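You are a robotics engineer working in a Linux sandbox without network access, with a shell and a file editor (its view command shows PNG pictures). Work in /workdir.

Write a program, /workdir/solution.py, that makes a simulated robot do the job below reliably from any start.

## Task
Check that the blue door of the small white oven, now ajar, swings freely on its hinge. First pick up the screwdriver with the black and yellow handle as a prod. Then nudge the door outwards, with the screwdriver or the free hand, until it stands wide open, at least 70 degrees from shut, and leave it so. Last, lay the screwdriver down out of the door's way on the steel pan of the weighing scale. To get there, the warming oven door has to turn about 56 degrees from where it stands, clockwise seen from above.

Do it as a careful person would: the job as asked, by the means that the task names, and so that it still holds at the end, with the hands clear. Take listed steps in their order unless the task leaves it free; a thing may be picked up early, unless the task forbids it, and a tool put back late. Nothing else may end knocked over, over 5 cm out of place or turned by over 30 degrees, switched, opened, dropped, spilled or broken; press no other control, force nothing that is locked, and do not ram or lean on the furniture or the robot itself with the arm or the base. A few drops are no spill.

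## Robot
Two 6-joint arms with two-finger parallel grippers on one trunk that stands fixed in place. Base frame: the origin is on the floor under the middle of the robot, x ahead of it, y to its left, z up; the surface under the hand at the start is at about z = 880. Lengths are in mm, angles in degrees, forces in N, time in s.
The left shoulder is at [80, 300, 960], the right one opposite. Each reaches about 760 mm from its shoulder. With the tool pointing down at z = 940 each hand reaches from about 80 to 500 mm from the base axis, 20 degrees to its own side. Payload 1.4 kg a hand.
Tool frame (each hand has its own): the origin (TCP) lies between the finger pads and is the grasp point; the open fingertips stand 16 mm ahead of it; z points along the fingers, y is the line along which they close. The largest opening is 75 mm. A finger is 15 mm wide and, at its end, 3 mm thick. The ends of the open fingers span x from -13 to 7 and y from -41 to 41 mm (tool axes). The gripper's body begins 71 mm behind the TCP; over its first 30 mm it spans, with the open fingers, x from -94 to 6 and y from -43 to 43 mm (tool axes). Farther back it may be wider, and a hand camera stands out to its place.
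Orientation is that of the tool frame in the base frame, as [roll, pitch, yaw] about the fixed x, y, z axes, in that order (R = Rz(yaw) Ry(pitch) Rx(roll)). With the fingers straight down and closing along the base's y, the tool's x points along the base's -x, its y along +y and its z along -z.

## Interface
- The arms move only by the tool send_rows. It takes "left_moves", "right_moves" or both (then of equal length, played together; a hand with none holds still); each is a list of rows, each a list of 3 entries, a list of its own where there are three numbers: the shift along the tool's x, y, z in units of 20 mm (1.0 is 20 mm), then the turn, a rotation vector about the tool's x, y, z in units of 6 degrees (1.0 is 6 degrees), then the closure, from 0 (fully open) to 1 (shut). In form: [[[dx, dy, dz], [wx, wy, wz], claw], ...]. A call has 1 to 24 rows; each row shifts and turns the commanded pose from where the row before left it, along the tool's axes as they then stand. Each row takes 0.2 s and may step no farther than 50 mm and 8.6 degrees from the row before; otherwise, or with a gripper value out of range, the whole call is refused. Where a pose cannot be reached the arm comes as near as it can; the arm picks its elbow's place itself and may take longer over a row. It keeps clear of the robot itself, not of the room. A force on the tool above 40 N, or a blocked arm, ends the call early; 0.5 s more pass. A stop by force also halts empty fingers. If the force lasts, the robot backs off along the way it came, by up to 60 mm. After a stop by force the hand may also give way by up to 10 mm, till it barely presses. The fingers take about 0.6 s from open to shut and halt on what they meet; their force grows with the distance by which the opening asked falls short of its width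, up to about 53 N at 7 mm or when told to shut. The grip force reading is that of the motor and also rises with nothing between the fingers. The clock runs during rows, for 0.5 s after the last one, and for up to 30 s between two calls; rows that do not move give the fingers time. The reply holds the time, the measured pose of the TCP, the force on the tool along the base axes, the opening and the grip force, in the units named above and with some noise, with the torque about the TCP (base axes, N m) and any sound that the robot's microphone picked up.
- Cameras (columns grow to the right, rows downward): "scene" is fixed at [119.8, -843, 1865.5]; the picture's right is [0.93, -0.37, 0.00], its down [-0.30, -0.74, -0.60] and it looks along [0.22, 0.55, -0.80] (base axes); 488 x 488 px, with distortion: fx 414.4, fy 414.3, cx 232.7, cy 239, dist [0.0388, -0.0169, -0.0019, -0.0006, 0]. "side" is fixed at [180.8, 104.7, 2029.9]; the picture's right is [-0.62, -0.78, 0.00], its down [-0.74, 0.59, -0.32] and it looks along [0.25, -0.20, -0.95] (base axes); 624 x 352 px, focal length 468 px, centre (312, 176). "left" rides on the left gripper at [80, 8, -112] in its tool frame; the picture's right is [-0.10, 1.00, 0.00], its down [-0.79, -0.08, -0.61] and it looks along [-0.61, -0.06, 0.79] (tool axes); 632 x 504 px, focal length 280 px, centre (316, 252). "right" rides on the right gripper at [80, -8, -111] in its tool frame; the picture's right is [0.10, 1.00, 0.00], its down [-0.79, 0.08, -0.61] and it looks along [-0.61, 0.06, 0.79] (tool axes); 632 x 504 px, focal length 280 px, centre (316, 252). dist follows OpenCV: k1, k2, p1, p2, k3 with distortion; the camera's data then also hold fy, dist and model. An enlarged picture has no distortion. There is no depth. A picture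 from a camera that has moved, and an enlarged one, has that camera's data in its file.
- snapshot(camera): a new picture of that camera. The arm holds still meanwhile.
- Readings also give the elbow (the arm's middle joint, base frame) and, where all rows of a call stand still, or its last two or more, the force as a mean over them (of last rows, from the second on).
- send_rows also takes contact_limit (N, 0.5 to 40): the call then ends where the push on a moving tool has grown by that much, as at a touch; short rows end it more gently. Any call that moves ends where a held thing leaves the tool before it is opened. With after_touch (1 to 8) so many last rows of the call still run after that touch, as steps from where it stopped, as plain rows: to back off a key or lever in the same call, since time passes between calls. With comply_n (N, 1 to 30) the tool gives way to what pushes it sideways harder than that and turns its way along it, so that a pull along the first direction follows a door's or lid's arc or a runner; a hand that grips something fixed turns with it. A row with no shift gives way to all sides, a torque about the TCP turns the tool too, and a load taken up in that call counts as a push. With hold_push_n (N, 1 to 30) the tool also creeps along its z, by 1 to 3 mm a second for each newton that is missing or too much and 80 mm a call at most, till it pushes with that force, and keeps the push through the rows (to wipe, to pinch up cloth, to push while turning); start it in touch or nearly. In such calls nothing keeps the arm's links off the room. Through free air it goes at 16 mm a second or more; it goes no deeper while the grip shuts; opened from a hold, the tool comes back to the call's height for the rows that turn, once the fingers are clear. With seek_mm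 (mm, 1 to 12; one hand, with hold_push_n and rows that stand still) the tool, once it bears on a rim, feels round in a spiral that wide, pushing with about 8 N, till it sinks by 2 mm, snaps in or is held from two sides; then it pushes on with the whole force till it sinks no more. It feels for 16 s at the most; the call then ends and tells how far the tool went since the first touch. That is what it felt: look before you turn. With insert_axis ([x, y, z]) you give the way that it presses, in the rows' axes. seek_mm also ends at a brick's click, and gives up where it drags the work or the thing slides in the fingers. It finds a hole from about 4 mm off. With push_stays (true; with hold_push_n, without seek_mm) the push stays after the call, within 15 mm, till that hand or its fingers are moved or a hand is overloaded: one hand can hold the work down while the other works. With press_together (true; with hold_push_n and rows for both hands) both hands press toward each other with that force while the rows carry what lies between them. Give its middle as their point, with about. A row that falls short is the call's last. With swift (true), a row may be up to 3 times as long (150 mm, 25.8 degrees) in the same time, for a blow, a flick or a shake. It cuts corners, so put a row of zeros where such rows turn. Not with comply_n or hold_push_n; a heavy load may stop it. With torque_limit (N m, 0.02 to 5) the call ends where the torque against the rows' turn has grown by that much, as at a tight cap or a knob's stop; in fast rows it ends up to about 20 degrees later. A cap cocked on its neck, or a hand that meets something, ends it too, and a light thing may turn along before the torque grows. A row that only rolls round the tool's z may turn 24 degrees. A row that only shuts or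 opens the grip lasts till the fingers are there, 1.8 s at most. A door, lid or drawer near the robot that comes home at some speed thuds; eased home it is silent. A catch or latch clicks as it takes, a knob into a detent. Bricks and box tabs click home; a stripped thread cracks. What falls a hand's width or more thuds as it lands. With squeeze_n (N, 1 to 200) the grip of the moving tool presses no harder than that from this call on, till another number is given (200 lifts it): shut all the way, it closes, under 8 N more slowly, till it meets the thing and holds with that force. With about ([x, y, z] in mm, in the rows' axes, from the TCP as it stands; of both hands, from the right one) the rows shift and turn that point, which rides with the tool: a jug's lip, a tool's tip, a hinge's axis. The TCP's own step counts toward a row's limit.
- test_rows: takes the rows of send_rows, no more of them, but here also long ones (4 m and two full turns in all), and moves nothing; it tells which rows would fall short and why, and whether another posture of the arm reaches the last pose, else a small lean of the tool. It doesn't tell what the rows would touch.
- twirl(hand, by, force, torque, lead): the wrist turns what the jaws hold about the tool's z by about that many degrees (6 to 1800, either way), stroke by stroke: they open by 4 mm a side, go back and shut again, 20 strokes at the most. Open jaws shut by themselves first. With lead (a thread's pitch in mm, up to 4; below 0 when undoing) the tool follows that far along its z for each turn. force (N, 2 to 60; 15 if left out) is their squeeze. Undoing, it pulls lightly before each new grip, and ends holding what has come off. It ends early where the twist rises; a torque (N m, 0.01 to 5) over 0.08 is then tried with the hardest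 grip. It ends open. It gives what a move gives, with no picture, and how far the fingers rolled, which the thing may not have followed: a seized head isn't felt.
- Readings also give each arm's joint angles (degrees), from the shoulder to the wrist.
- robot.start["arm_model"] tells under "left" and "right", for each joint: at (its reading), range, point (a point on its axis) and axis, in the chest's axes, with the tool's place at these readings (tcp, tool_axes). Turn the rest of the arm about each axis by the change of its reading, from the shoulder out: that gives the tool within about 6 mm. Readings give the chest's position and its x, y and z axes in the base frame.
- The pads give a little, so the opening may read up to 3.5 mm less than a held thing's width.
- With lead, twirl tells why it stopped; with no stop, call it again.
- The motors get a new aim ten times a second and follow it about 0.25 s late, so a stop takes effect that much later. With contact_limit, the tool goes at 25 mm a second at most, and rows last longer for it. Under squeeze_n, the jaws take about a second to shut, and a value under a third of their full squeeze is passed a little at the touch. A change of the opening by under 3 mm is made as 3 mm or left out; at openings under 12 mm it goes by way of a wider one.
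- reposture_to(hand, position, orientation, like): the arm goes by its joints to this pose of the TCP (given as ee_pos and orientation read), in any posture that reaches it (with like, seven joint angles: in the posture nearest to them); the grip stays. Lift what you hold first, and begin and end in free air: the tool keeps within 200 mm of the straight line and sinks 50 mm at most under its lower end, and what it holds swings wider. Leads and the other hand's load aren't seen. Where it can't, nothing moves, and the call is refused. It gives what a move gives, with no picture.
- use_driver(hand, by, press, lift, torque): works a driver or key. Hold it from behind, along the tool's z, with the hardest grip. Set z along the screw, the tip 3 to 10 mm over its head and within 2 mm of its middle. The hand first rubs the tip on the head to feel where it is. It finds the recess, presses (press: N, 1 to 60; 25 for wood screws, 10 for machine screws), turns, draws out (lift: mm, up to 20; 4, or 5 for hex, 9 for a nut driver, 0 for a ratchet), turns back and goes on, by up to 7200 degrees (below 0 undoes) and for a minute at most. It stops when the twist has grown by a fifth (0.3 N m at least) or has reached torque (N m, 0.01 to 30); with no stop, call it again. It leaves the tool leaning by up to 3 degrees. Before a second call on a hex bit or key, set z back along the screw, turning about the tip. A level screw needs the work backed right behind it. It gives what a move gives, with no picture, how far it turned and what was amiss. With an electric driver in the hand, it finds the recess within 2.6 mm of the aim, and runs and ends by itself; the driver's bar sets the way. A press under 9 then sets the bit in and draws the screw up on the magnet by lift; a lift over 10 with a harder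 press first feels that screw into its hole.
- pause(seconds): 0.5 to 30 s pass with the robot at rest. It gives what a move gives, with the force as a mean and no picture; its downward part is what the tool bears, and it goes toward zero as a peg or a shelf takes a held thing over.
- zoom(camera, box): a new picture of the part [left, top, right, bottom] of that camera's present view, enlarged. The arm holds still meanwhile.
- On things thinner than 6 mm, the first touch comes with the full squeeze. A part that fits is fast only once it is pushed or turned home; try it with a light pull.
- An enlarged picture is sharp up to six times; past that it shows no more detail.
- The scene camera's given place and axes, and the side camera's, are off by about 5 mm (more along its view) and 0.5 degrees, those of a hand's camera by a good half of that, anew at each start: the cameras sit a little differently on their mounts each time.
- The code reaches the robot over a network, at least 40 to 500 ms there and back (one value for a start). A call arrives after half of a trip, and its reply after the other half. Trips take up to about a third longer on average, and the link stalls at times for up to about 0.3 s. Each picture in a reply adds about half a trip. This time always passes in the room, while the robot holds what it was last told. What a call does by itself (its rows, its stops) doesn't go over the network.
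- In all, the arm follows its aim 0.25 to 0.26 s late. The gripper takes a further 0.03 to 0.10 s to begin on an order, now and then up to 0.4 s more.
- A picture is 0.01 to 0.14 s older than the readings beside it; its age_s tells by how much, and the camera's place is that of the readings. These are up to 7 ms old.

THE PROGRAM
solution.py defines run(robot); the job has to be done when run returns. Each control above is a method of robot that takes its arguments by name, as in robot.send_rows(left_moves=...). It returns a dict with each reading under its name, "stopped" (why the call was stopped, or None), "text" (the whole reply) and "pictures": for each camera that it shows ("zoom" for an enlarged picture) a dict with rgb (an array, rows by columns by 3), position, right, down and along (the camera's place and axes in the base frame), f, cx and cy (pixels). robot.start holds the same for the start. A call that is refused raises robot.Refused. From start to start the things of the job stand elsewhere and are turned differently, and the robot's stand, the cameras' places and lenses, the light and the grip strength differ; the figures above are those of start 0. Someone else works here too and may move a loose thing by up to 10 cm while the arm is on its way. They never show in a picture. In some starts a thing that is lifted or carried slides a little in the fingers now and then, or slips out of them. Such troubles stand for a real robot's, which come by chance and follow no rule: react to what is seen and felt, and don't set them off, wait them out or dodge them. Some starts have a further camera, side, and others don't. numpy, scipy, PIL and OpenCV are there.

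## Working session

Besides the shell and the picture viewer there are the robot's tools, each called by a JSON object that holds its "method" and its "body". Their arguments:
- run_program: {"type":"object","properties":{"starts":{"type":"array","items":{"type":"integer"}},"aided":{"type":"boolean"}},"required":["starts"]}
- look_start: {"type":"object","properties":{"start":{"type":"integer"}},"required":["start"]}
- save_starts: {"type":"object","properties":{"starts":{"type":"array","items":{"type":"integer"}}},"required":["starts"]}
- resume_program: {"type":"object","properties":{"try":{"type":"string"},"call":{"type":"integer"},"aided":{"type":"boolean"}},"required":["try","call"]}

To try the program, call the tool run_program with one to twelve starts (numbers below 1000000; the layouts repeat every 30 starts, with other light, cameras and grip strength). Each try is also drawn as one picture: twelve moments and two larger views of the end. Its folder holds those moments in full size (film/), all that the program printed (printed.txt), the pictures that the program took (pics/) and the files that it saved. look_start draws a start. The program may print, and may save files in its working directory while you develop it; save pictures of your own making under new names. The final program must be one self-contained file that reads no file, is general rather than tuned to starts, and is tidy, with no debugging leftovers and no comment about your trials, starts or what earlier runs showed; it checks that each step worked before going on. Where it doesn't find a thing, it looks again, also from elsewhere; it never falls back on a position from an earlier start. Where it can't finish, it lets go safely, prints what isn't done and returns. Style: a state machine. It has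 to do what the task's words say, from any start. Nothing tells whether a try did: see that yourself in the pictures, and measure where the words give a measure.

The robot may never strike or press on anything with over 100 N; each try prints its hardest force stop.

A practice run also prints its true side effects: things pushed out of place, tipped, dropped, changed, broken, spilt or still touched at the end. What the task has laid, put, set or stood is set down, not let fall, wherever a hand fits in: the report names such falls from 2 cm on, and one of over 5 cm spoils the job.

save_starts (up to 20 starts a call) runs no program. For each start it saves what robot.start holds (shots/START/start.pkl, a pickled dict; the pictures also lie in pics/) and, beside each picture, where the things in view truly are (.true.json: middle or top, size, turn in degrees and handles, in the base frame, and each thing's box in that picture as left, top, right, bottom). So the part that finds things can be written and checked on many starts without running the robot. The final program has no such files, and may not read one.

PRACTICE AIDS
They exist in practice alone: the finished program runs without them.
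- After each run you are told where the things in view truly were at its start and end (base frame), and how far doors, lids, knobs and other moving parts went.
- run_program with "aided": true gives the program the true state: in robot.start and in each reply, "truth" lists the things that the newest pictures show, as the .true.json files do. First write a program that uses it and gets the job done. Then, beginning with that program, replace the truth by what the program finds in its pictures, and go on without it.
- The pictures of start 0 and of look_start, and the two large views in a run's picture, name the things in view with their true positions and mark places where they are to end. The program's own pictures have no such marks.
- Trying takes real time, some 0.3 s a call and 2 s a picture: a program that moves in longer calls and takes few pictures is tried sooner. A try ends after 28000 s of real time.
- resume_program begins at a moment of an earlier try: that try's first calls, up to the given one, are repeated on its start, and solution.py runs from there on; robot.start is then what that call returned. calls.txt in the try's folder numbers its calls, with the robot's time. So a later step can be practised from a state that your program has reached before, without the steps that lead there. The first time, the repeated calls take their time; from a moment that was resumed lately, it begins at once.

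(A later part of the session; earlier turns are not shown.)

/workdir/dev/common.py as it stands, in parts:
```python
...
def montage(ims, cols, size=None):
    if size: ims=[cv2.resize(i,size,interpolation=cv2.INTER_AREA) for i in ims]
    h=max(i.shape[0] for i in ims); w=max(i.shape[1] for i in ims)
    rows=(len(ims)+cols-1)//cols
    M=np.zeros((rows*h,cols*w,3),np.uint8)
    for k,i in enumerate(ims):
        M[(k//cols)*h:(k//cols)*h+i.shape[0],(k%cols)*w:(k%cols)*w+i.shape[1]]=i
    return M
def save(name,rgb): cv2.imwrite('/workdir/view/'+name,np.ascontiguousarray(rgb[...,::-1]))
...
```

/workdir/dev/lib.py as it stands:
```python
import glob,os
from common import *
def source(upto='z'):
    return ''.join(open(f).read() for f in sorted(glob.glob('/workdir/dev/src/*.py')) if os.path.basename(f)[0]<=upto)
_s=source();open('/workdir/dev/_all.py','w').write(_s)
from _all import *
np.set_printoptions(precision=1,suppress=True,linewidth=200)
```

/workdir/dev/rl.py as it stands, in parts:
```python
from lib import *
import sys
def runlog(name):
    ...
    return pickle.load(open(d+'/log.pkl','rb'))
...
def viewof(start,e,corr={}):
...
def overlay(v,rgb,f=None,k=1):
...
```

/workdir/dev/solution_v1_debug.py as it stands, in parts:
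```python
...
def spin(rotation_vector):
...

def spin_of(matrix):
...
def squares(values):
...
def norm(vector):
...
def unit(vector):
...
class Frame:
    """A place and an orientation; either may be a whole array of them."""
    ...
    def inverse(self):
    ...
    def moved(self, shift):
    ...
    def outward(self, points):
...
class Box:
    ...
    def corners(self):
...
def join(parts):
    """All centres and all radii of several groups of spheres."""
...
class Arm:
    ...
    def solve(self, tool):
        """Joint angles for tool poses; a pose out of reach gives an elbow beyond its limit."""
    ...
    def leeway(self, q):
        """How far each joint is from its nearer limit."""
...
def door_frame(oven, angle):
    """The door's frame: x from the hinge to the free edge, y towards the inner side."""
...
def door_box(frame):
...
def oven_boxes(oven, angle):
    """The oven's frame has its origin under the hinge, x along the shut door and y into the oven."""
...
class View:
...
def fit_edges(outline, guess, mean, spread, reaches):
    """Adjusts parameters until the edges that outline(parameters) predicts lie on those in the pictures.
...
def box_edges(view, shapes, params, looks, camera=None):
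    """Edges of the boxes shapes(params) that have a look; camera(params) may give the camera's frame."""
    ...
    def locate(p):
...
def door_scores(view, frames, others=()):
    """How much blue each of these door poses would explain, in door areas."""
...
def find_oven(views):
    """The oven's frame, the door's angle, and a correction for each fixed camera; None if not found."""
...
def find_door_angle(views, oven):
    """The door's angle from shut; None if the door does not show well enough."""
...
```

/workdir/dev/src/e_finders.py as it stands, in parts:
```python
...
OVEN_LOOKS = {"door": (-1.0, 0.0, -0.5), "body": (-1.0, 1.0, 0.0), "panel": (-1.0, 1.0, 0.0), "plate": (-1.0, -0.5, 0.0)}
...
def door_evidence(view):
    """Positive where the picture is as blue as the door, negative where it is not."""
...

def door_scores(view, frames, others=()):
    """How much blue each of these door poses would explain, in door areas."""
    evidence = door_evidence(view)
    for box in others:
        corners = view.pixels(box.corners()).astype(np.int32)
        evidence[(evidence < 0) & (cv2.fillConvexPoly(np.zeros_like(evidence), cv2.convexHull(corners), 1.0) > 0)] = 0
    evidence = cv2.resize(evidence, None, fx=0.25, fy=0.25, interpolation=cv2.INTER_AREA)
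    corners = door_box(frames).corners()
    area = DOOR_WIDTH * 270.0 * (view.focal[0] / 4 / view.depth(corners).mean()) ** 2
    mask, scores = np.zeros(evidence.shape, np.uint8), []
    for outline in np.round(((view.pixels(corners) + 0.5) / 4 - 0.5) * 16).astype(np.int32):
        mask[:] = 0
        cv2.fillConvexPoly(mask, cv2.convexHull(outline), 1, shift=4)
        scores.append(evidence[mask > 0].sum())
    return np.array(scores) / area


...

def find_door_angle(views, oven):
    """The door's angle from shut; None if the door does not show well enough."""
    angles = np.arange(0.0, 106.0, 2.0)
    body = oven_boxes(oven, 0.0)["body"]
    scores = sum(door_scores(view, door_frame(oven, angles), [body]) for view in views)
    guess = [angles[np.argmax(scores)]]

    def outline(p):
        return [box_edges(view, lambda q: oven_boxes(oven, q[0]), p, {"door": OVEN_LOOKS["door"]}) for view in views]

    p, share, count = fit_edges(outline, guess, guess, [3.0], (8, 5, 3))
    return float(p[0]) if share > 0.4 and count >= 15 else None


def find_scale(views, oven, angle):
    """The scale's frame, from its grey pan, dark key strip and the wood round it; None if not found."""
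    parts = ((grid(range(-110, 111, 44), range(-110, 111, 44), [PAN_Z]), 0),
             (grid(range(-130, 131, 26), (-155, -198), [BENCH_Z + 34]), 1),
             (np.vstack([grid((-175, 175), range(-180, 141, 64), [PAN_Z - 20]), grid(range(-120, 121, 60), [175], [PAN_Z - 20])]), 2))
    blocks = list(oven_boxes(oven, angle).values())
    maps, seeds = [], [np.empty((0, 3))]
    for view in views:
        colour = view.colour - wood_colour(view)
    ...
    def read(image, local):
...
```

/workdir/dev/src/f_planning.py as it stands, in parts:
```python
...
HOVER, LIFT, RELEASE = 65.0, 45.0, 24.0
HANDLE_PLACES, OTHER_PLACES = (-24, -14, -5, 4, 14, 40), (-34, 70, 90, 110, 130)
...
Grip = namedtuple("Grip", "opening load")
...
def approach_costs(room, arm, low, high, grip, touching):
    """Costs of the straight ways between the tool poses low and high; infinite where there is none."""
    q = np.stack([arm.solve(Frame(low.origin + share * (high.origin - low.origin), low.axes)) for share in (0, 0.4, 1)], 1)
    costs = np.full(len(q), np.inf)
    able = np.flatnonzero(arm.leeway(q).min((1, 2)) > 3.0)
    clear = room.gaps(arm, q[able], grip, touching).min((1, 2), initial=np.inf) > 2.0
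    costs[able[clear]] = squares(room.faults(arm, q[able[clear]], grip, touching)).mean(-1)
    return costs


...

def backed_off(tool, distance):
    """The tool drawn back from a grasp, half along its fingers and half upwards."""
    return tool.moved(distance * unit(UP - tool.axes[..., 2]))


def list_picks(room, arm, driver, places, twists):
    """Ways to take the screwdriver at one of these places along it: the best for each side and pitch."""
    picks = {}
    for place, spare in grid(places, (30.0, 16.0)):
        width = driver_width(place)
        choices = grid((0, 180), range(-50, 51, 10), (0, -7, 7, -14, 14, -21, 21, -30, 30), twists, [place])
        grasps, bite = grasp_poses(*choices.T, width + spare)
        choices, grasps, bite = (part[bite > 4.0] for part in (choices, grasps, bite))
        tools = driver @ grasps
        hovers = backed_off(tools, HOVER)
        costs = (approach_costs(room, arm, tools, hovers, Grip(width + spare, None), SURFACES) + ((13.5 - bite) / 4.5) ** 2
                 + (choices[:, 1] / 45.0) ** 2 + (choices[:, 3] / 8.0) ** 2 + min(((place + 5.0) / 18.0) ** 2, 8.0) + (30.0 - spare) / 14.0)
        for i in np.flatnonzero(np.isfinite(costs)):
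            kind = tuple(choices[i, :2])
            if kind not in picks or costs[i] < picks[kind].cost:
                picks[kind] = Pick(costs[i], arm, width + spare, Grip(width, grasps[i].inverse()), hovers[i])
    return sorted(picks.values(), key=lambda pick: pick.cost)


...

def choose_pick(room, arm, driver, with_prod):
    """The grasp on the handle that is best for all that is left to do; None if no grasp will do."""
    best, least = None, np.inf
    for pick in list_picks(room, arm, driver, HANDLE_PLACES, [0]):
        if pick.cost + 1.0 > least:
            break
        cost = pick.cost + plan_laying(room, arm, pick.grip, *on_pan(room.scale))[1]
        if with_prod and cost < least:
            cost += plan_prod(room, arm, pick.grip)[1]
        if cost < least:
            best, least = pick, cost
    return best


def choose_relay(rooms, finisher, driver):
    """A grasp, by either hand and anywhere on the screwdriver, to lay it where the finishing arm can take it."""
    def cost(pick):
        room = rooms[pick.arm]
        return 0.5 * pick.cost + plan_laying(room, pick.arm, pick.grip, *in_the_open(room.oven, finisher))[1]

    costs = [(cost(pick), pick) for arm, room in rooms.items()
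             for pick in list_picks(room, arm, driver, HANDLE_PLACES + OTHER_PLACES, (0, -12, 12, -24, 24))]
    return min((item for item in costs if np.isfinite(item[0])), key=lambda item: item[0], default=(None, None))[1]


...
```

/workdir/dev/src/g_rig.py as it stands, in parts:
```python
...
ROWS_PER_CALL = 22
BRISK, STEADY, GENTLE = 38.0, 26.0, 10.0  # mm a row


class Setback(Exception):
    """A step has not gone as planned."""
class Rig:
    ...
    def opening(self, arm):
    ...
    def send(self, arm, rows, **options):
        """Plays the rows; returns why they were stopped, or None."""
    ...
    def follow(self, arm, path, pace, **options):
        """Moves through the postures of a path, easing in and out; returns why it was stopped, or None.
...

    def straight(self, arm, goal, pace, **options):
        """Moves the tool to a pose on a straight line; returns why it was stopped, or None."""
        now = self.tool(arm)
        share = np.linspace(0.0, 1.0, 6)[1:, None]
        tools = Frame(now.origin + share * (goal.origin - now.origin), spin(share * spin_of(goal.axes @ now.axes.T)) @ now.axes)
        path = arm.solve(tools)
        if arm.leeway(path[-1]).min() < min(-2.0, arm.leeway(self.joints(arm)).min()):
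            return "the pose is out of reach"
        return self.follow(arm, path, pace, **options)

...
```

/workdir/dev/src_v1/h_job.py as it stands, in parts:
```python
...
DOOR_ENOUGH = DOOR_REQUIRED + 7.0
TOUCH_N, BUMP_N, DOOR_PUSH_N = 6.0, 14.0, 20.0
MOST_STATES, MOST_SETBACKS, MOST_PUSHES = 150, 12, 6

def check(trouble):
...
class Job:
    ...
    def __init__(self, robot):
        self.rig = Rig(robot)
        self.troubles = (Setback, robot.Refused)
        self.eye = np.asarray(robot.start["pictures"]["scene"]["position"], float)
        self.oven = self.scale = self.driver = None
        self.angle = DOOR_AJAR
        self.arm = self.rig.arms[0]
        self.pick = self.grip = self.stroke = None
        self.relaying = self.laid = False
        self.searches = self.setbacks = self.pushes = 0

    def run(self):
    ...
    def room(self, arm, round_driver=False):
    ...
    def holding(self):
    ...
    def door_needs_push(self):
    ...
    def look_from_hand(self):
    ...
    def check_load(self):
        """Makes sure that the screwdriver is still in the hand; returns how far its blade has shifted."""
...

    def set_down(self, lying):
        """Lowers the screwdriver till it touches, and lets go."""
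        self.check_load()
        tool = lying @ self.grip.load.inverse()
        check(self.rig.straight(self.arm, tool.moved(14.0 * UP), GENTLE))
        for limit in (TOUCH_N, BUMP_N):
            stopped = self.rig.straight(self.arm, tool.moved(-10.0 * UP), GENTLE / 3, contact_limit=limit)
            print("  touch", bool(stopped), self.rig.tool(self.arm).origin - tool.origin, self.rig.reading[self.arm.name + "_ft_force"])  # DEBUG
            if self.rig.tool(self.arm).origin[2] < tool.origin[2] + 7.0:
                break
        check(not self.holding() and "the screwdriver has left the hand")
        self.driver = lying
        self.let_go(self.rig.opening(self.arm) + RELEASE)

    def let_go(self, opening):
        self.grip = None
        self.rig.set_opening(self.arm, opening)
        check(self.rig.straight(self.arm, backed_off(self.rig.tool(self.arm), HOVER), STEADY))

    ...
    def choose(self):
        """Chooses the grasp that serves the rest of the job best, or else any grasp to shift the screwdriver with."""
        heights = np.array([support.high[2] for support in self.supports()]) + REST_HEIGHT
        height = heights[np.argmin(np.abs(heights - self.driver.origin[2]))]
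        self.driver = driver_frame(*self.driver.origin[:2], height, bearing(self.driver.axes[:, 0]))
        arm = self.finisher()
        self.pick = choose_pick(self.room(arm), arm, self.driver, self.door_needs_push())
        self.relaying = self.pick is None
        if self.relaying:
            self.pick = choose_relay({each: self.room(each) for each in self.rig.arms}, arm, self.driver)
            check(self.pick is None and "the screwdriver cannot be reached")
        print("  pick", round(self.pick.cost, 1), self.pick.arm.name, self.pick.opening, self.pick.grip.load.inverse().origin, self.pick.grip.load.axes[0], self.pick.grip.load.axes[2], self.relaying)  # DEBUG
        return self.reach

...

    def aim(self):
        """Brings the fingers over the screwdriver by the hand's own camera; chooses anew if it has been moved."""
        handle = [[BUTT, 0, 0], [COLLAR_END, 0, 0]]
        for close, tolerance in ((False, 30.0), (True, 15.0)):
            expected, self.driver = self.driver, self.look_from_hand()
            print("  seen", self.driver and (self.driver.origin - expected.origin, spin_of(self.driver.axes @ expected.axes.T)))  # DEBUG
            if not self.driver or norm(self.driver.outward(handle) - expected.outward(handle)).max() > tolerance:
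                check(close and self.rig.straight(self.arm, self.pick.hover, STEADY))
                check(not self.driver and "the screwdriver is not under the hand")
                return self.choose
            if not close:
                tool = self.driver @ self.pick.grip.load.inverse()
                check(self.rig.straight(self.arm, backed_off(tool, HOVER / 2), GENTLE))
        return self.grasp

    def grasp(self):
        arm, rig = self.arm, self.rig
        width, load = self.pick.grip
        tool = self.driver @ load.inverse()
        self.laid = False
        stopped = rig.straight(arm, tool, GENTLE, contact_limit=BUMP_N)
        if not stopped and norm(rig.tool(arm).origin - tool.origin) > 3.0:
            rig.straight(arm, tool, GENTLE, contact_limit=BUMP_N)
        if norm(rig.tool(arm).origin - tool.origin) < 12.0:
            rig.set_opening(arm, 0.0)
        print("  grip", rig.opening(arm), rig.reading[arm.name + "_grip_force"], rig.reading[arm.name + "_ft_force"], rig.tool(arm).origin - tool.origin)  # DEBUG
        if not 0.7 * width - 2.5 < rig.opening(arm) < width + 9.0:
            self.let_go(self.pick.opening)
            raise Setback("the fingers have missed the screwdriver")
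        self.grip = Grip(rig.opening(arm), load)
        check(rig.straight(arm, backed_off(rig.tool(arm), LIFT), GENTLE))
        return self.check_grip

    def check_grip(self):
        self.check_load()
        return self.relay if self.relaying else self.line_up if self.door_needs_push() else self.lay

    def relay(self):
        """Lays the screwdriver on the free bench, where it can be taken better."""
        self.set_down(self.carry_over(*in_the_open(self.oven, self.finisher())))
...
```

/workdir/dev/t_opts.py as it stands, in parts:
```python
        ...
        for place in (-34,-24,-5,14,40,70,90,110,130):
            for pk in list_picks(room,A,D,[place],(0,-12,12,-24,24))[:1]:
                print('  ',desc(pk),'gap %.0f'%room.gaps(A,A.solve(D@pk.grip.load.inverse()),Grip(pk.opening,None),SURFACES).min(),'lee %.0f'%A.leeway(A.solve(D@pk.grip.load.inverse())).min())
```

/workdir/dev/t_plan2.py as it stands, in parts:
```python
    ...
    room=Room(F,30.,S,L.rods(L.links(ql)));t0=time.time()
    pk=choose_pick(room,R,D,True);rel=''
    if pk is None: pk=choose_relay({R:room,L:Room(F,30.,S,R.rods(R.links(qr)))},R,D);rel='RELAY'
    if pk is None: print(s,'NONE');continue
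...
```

View /workdir/view/m.png

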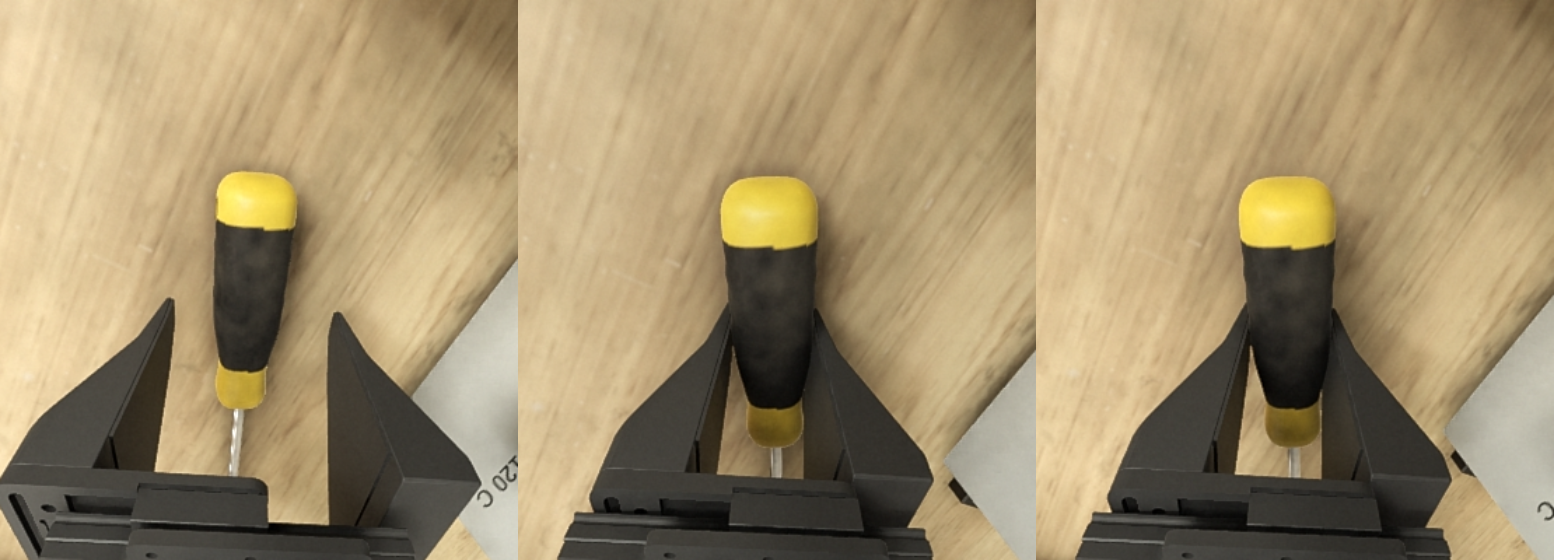

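View /workdir/runs/007_start12/film.png

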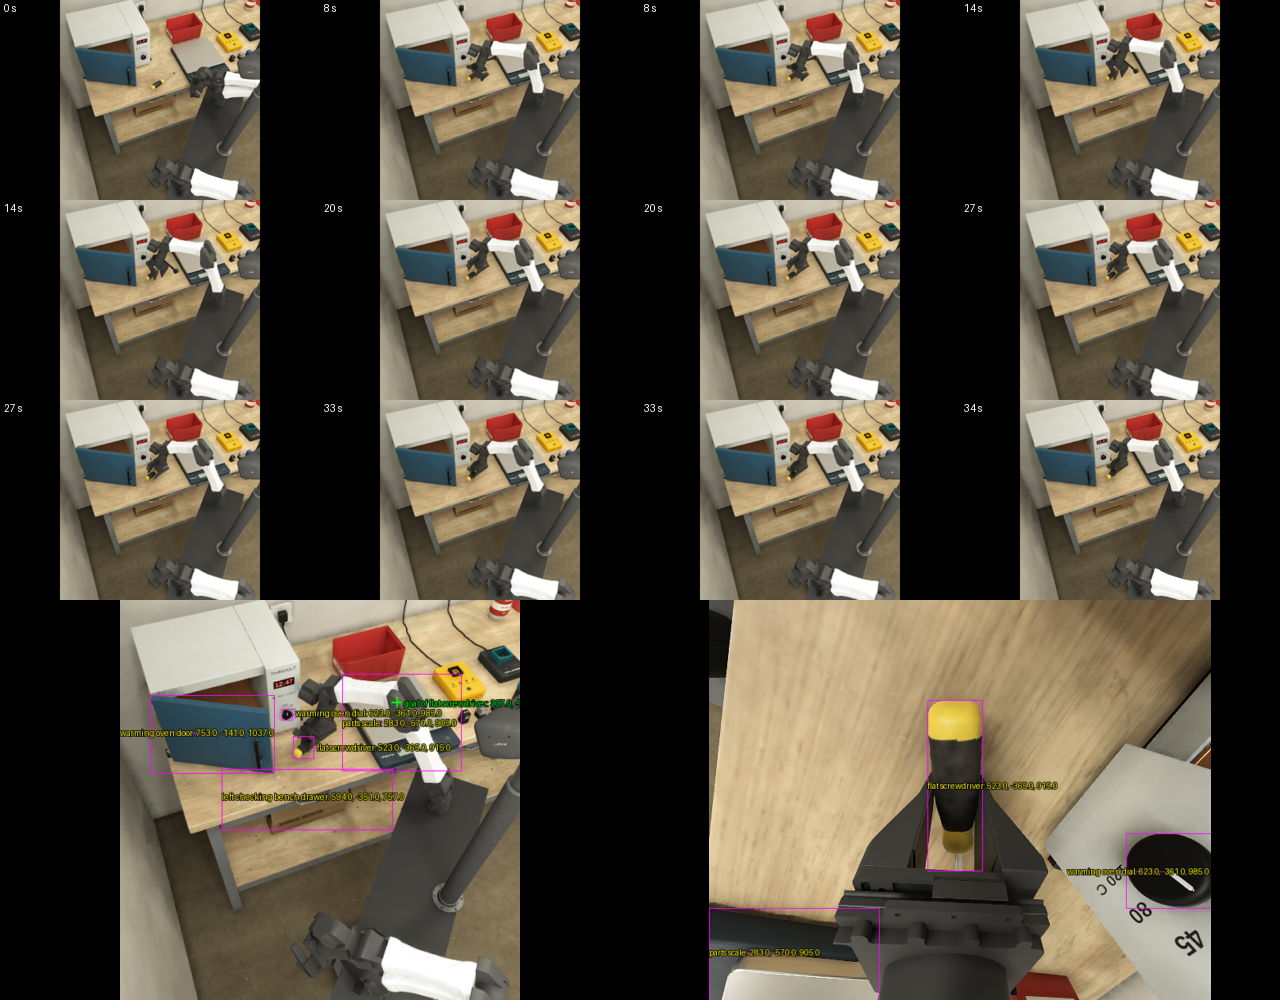

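```bash
cd /workdir/dev && cat > t_door.py <<'E'
from rl import *
ims=[]
for n in sys.argv[1:]:
    st,log=runlog(n);E=[e for e in log if e[1]=='snapshot' and e[2]['camera'] in('scene','side')]
    k=2 if 'side' in st['pictures'] else 1
    o,a,cor=find_oven([viewof(st,e)[1] for e in E[:k]]);cor=dict(zip(('scene','side'),cor))
    for j in range(0,len(E),k):
        V=[viewof(st,e,cor) for e in E[j:j+k]];views=[v[1] for v in V]
        angles=np.arange(0.,106,2);body=oven_boxes(o,0.)['body']
        sc=[door_scores(v,door_frame(o,angles),[body]) for v in views];g=[angles[np.argmax(sum(sc))]]
        out=lambda vs:(lambda p:[box_edges(v,lambda q:oven_boxes(o,q[0]),p,{'door':OVEN_LOOKS['door']}) for v in vs])
        print(n,E[j][0],'guess',g,[(angles[np.argmax(s)],round(float(s.max()),2)) for s in sc],[ '%.1f %.2f %d'%(p[0],sh,c) for p,sh,c in [fit_edges(out(vs),g,g,[3.],(8,5,3)) for vs in [views]+[[v] for v in views]]],find_door_angle(views,o),find_door_angle(views[:1],o))
    p=fit_edges(out(views),g,g,[3.],(8,5,3))[0]
    for r,v,rgb in V:
        im=overlay(v,rgb,None,2)
        for u in out([v])(p)[0].locate(p): cv2.circle(im,tuple(int(x) for x in np.round((u+.5)*2-.5)),2,(255,0,255),-1)
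        ims.append(cv2.resize(im,None,fx=700/im.shape[1],fy=700/im.shape[1],interpolation=cv2.INTER_AREA))
save('m.png',montage(ims,2))
E
python3 t_door.py 006_start12 006_start0 006_start22 >o.txt; cat o.txt | cut -c1-250; python3 t_door.py 006_start12 >/dev/null
```

```text
006_start12 1 guess [np.float64(28.0)] [(np.float64(28.0), 0.62), (np.float64(18.0), 0.08)] ['29.9 0.99 188', '29.9 1.00 94', '29.8 0.99 94'] 29.866810139419133 29.88638273818406
006_start12 18 guess [np.float64(28.0)] [(np.float64(28.0), 0.62), (np.float64(18.0), 0.08)] ['29.8 0.99 188', '29.8 1.00 94', '29.8 0.99 94'] 29.80295517224714 29.84157071235663
006_start12 28 guess [np.float64(0.0)] [(np.float64(82.0), 0.02), (np.float64(0.0), -0.06)] ['-3.4 0.37 98', '-3.0 0.29 70', '-3.5 0.25 48'] None 81.91757751822021
006_start12 35 guess [np.float64(0.0)] [(np.float64(82.0), 0.02), (np.float64(0.0), -0.06)] ['-3.3 0.36 98', '-3.0 0.29 70', '-3.4 0.27 49'] None 81.91666205704844
006_start12 45 guess [np.float64(0.0)] [(np.float64(82.0), 0.02), (np.float64(0.0), -0.06)] ['-3.4 0.37 98', '-3.0 0.29 70', '-3.5 0.25 48'] None 81.91751392872287
006_start0 1 guess [np.float64(28.0)] [(np.float64(30.0), 0.24), (np.float64(20.0), 0.26)] ['30.0 0.97 186', '29.8 0.95 94', '30.1 1.00 92'] 29.99512177479545 29.861038582872848
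006_start0 17 guess [np.float64(28.0)] [(np.float64(30.0), 0.27), (np.float64(20.0), 0.26)] ['29.9 0.96 186', '29.9 0.97 94', '30.0 0.95 92'] 29.942308968721917 29.87803747010906
006_start0 28 guess [np.float64(28.0)] [(np.float64(30.0), 0.27), (np.float64(20.0), 0.26)] ['29.9 0.96 186', '29.9 0.97 94', '30.0 0.97 92'] 29.94009938077842 29.867124555326633
006_start0 39 guess [np.float64(28.0)] [(np.float64(30.0), 0.27), (np.float64(20.0), 0.26)] ['29.9 0.95 186', '29.9 0.94 94', '30.0 0.97 92'] 29.949250803307798 29.885427597698126
006_start0 50 guess [np.float64(28.0)] [(np.float64(30.0), 0.27), (np.float64(20.0), 0.26)] ['29.9 0.96 186', '29.9 0.95 94', '30.0 0.97 92'] 29.941878935765498 29.87011078123458
006_start0 71 guess [np.float64(86.0)] [(np.float64(88.0), 0.77), (np.float64(86.0), 0.11)] ['86.5 0.96 188', '86.8 0.98 94', '86.5 0.95 94'] 86.5161887562708 86.89659724668809
006_start0 77 guess [np.float64(86.0)] [(np.float64(88.0), 0.77), (np.float64(86.0), 0.1)] ['86.5 0.96 188', '86.8 0.98 94', '86.5 0.95 94'] 86.50145747127841 86.89944756294315
006_start0 87 guess [np.float64(86.0)] [(np.float64(88.0), 0.77), (np.float64(86.0), 0.09)] ['86.5 0.96 188', '86.8 0.99 94', '86.5 0.94 94'] 86.5149765210087 86.89484346440835
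006_start22 1 guess [np.float64(30.0)] [(np.float64(30.0), 0.5), (np.float64(0.0), 0.08)] ['30.1 0.92 154', '30.2 0.84 62', '30.1 0.98 92'] 30.077295145889003 30.18137269988751
006_start22 16 guess [np.float64(30.0)] [(np.float64(30.0), 0.51), (np.float64(0.0), 0.08)] ['30.1 0.93 154', '30.2 0.85 62', '30.1 0.98 92'] 30.099389531717144 30.1766101701185
006_start22 36 guess [np.float64(86.0)] [(np.float64(86.0), 0.71), (np.float64(84.0), 0.23)] ['84.7 0.94 153', '84.9 1.00 60', '84.7 0.90 93'] 84.73619425527245 84.86204578038658
006_start22 43 guess [np.float64(86.0)] [(np.float64(86.0), 0.73), (np.float64(84.0), 0.24)] ['84.7 0.95 164', '84.8 1.00 71', '84.7 0.91 93'] 84.72553276207145 84.84888749271404
006_start22 52 guess [np.float64(86.0)] [(np.float64(86.0), 0.73), (np.float64(84.0), 0.22)] ['84.7 0.95 164', '84.9 1.00 71', '84.7 0.90 93'] 84.73441521477032 84.88102128991108
```

View /workdir/view/m.png

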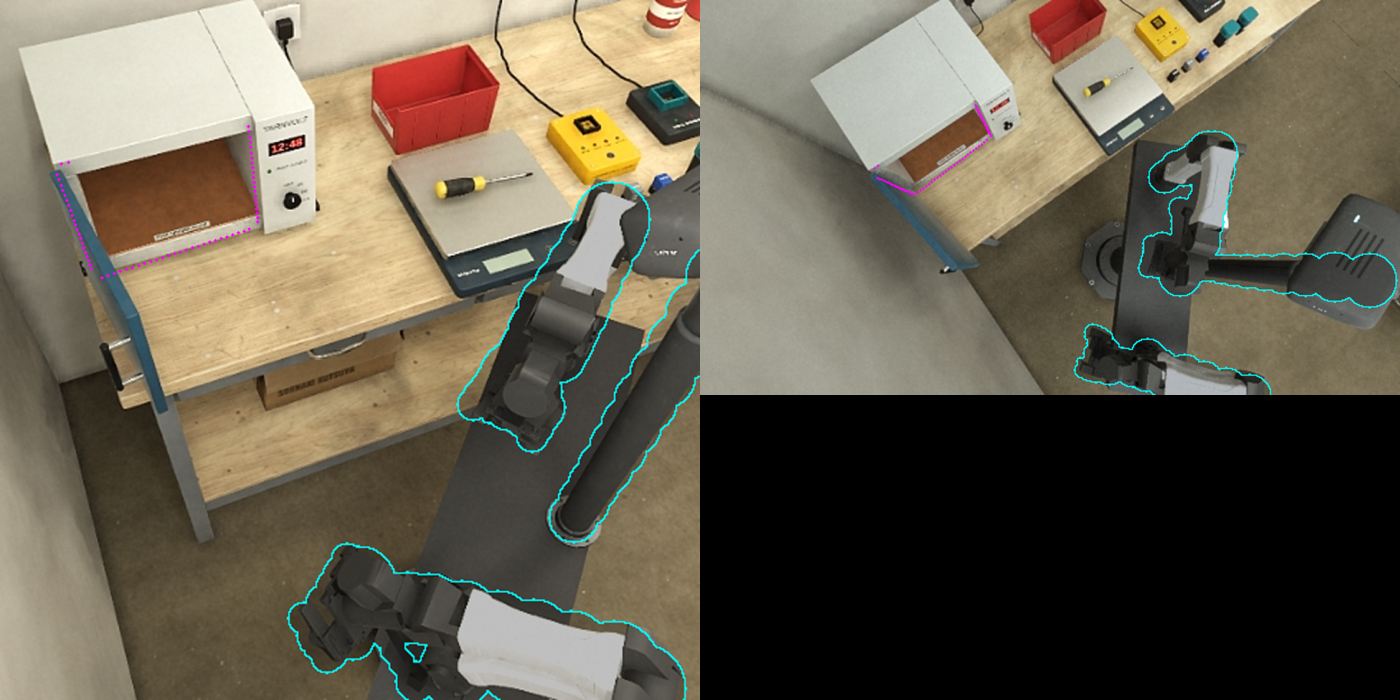

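```bash
cd /workdir/dev && python3 - <<'E'
p='src/e_finders.py';s=open(p).read()
i=s.index('def find_door_angle');j=s.index('def find_scale')
s=s[:i]+'''def find_door_angle(views, oven):
    """The door's angle from shut; None if the door does not show well enough."""
    def outline(p):
        return [box_edges(view, lambda q: oven_boxes(oven, q[0]), p, {"door": OVEN_LOOKS["door"]}) for view in views]

    fits = [fit_edges(outline, [guess], [guess], [4.0], (7, 4, 3)) for guess in range(0, 106, 5)]
    p, share, count = max(fits, key=lambda fit: fit[1] * fit[2] / (fit[2] + 20.0))
    return float(p[0]) if share > 0.6 and count >= 20 else None


'''+s[j:]
s=s.replace('def door_scores(view, frames, others=()):','def door_scores(view, frames):')
i=s.index('    evidence = door_evidence(view)\n    for box in others');j=s.index('    corners = door_box(frames).corners()')
s=s[:i]+'    evidence = cv2.resize(door_evidence(view), None, fx=0.25, fy=0.25, interpolation=cv2.INTER_AREA)\n'+s[j:]
open(p,'w').write(s)

p='src/g_rig.py';s=open(p).read()
i=s.index('    def straight(')
s=s[:i]+'''    def straight(self, arm, goal, pace):
        """Moves the tool to a pose on a straight line, in two goes if friction holds it back; returns any trouble."""
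        share = np.linspace(0.0, 1.0, 6)[1:, None]
        for _ in range(2):
            now = self.tool(arm)
            turns = spin(share * spin_of(goal.axes @ now.axes.T))
            path = arm.solve(Frame(now.origin + share * (goal.origin - now.origin), turns @ now.axes))
            trouble = self.follow(arm, np.clip(path, arm.low, arm.high), pace)
            if trouble or norm(self.tool(arm).origin - goal.origin) < 4.0:
                break
        return trouble

    def stay(self, arm, count, **options):
        return self.send(arm, [[[0.0, 0.0, 0.0], [0.0, 0.0, 0.0], self.closure[arm]]] * count, **options)

    def touch(self, arm, way):
        """Lets the tool creep along this way, for some 60 mm at most, until it bears lightly on something."""
        return self.stay(arm, 18, hold_push_n=TOUCH_N, insert_axis=(way @ self.tool(arm).axes).tolist())

    def set_opening(self, arm, opening):
        self.closure[arm] = float(np.clip(1.0 - opening / FULL_OPENING, 0.0, 1.0))
        self.stay(arm, 2)


'''
s=s.replace('BRISK, STEADY, GENTLE = 38.0, 26.0, 10.0  # mm a row\n','BRISK, STEADY, GENTLE = 38.0, 26.0, 10.0  # mm a row\nTOUCH_N, DOOR_PUSH_N = 2.0, 20.0\n')
open(p,'w').write(s)

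p='src/h_job.py';s=open(p).read()
s=s.replace('TOUCH_N, BUMP_N, DOOR_PUSH_N = 6.0, 14.0, 20.0\n','')
i=s.index('    def set_down(');j=s.index('    def let_go')
s=s[:i]+'''    def set_down(self, lying):
        """Lowers the screwdriver till it touches, and lets go."""
        arm, rig = self.arm, self.rig
        self.check_load()
        tool = lying @ self.grip.load.inverse()
        check(rig.straight(arm, tool.moved(25.0 * UP), GENTLE))
        check(rig.touch(arm, -UP))
        print("  touch", rig.tool(arm).origin - tool.origin, rig.reading[arm.name + "_ft_force"])  # DEBUG
        check(not self.holding() and "the screwdriver has left the hand")
        check(rig.tool(arm).origin[2] < tool.origin[2] - 32.0 and "there is nothing under the screwdriver")
        self.driver = lying
        self.let_go(rig.opening(arm) + RELEASE)

'''+s[j:]
i=s.index('    def aim(');j=s.index('    def check_grip')
s=s[:i]+'''    def aim(self):
        """Brings the fingers over the screwdriver by the hand's own camera; chooses anew if it has been moved."""
        handle = [[BUTT, 0, 0], [COLLAR_END, 0, 0]]
        for look, tolerance in enumerate((35.0, 15.0, 15.0)):
            seen = self.look_from_hand()
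            print("  seen", seen and (seen.origin - self.driver.origin, spin_of(seen.axes @ self.driver.axes.T)))  # DEBUG
            check(not seen and look == 0 and "the screwdriver is not under the hand")
            before, self.driver = self.driver, seen or self.driver
            if norm(self.driver.outward(handle) - before.outward(handle)).max() > tolerance:
                check(look > 0 and self.rig.straight(self.arm, self.pick.hover, STEADY))
                return self.choose
            tool = self.driver @ self.pick.grip.load.inverse()
            if self.arm.leeway(self.arm.solve(tool)).min() < 1.0:
                tool = Frame(tool.origin, self.pick.hover.axes)
            if look > 0 and norm(np.cross(tool.origin - self.rig.tool(self.arm).origin, retreat(tool))) < 4.0:
                break
            check(self.rig.straight(self.arm, backed_off(tool, HOVER / 2), GENTLE))
        return self.grasp

    def grasp(self):
        """Lets the fingertips down beside the screwdriver until they touch, shuts them and lifts."""
        arm, rig = self.arm, self.rig
        width, load = self.pick.grip
        tool = self.driver @ load.inverse()
        self.laid = False
        self.tried.append(load)
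        trouble = rig.touch(arm, -retreat(tool))
        print("  touch", rig.tool(arm).origin - tool.origin, rig.reading[arm.name + "_ft_force"])  # DEBUG
        if not trouble and norm(rig.tool(arm).origin - tool.origin) < 18.0:
            rig.set_opening(arm, 0.0)
        print("  grip", rig.opening(arm), rig.reading[arm.name + "_grip_force"], rig.tool(arm).origin - tool.origin)  # DEBUG
        if not 0.7 * width - 2.0 < rig.opening(arm) < width + 9.0:
            self.let_go(self.pick.opening)
            raise Setback("the fingers have missed the screwdriver")
        self.grip = Grip(rig.opening(arm), load)
        check(rig.straight(arm, backed_off(rig.tool(arm), LIFT), GENTLE))
        return self.check_grip

'''+s[j:]
s=s.replace('        self.relaying = self.laid = False\n','        self.relaying = self.laid = False\n        self.tried = []\n')
s=s.replace('choose_pick(self.room(arm), arm, self.driver, self.door_needs_push())','choose_pick(self.room(arm), arm, self.driver, self.tried, self.door_needs_push())')
s=s.replace('self.rig.arms}, arm, self.driver)','self.rig.arms}, arm, self.driver, self.tried)')
s=s.replace('''            check(not seen and look == 0 and "the screwdriver is not under the hand")
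''','''            if not seen and look == 0:
                self.tried.append(self.pick.grip.load)
                raise Setback("the screwdriver is not under the hand")
''')
s=s.replace('''        self.laid = False
        self.tried.append(load)
''','''        self.laid = False
''')
s=s.replace('''            self.let_go(self.pick.opening)
            raise''','''            self.tried.append(load)
            self.let_go(self.pick.opening)
            raise''')
open(p,'w').write(s)

p='src/f_planning.py';s=open(p).read()
s=s.replace('''def backed_off(tool, distance):
    """The tool drawn back from a grasp, half along its fingers and half upwards."""
    return tool.moved(distance * unit(UP - tool.axes[..., 2]))
''','''def retreat(tool):
    """The way back from a grasp: half along the fingers and half upwards."""
    return unit(UP - tool.axes[..., 2])


def backed_off(tool, distance):
    return tool.moved(distance * retreat(tool))
''')
s=s.replace('''def list_picks(room, arm, driver, places, twists):
    """Ways to take the screwdriver at one of these places along it: the best for each side and pitch."""''','''def list_picks(room, arm, driver, tried, places, twists):
    """Ways to take the screwdriver at one of these places along it: the best for each side and pitch.

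    Grasps like those that have been tried in vain cost more.
    """''')
s=s.replace('''        for i in np.flatnonzero(np.isfinite(costs)):
            kind''','''        for change in (load @ grasps for load in tried):
            costs += 2.0 / (1.0 + squares(change.origin / 20.0) + squares(spin_of(change.axes) / 15.0))
        for i in np.flatnonzero(np.isfinite(costs)):
            kind''')
s=s.replace('def choose_pick(room, arm, driver, with_prod):','def choose_pick(room, arm, driver, tried, with_prod):').replace('list_picks(room, arm, driver, HANDLE_PLACES, [0])','list_picks(room, arm, driver, tried, HANDLE_PLACES, [0])')
s=s.replace('def choose_relay(rooms, finisher, driver):','def choose_relay(rooms, finisher, driver, tried):').replace('list_picks(room, arm, driver, HANDLE_PLACES + OTHER','list_picks(room, arm, driver, tried, HANDLE_PLACES + OTHER')
s=s.replace('arm.leeway(q).min((1, 2)) > 3.0','arm.leeway(q).min((1, 2)) > 4.0')
open(p,'w').write(s)
E
sed -i 's/choose_pick(room,R,D,True)/choose_pick(room,R,D,[],True)/; s/},R,D);rel/},R,D,[]);rel/' t_plan2.py; sed -i 's/list_picks(room,A,D,\[place\]/list_picks(room,A,D,[],[place]/' t_opts.py
cat > t_door.py <<'E'
from rl import *
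import time
for n in sys.argv[1:]:
    st,log=runlog(n);E=[e for e in log if e[1]=='snapshot' and e[2]['camera'] in('scene','side')]
    k=2 if 'side' in st['pictures'] else 1
    o,a,cor=find_oven([viewof(st,e)[1] for e in E[:k]]);cor=dict(zip(('scene','side'),cor))
    o1,a,cor1=find_oven([viewof(st,E[0])[1]]);out=[]
    f=lambda x:'None' if x is None else '%.1f'%x
    for j in range(0,len(E),k):
        t=time.time()
        out.append(f(find_door_angle([viewof(st,e,cor)[1] for e in E[j:j+k]],o))+'/'+f(find_door_angle([viewof(st,E[j],{'scene':cor1[0]})[1]],o1)))
    print(n,' '.join(out),'%.1fs'%(time.time()-t))
E
python3 t_door.py 006_start12 006_start0 006_start22 006_start5; python3 build.py
```

```text
006_start12 29.8/30.2 29.8/30.1 82.0/82.2 82.0/82.2 82.0/82.2 0.2s
006_start0 30.0/29.8 29.9/29.8 29.9/29.8 29.9/29.8 29.9/29.8 86.5/86.8 86.5/86.8 86.5/86.8 0.2s
006_start22 30.1/30.5 30.1/30.5 84.7/84.2 84.7/83.9 84.7/84.0 0.2s
006_start5 30.1/29.9 30.1/29.9 30.1/29.9 30.1/29.9 30.1/29.9 30.2/29.9 30.1/29.9 30.1/30.0 30.1/29.9 30.1/30.0 30.1/30.0 30.1/30.0 30.1/30.0 0.2s
1594 lines
```

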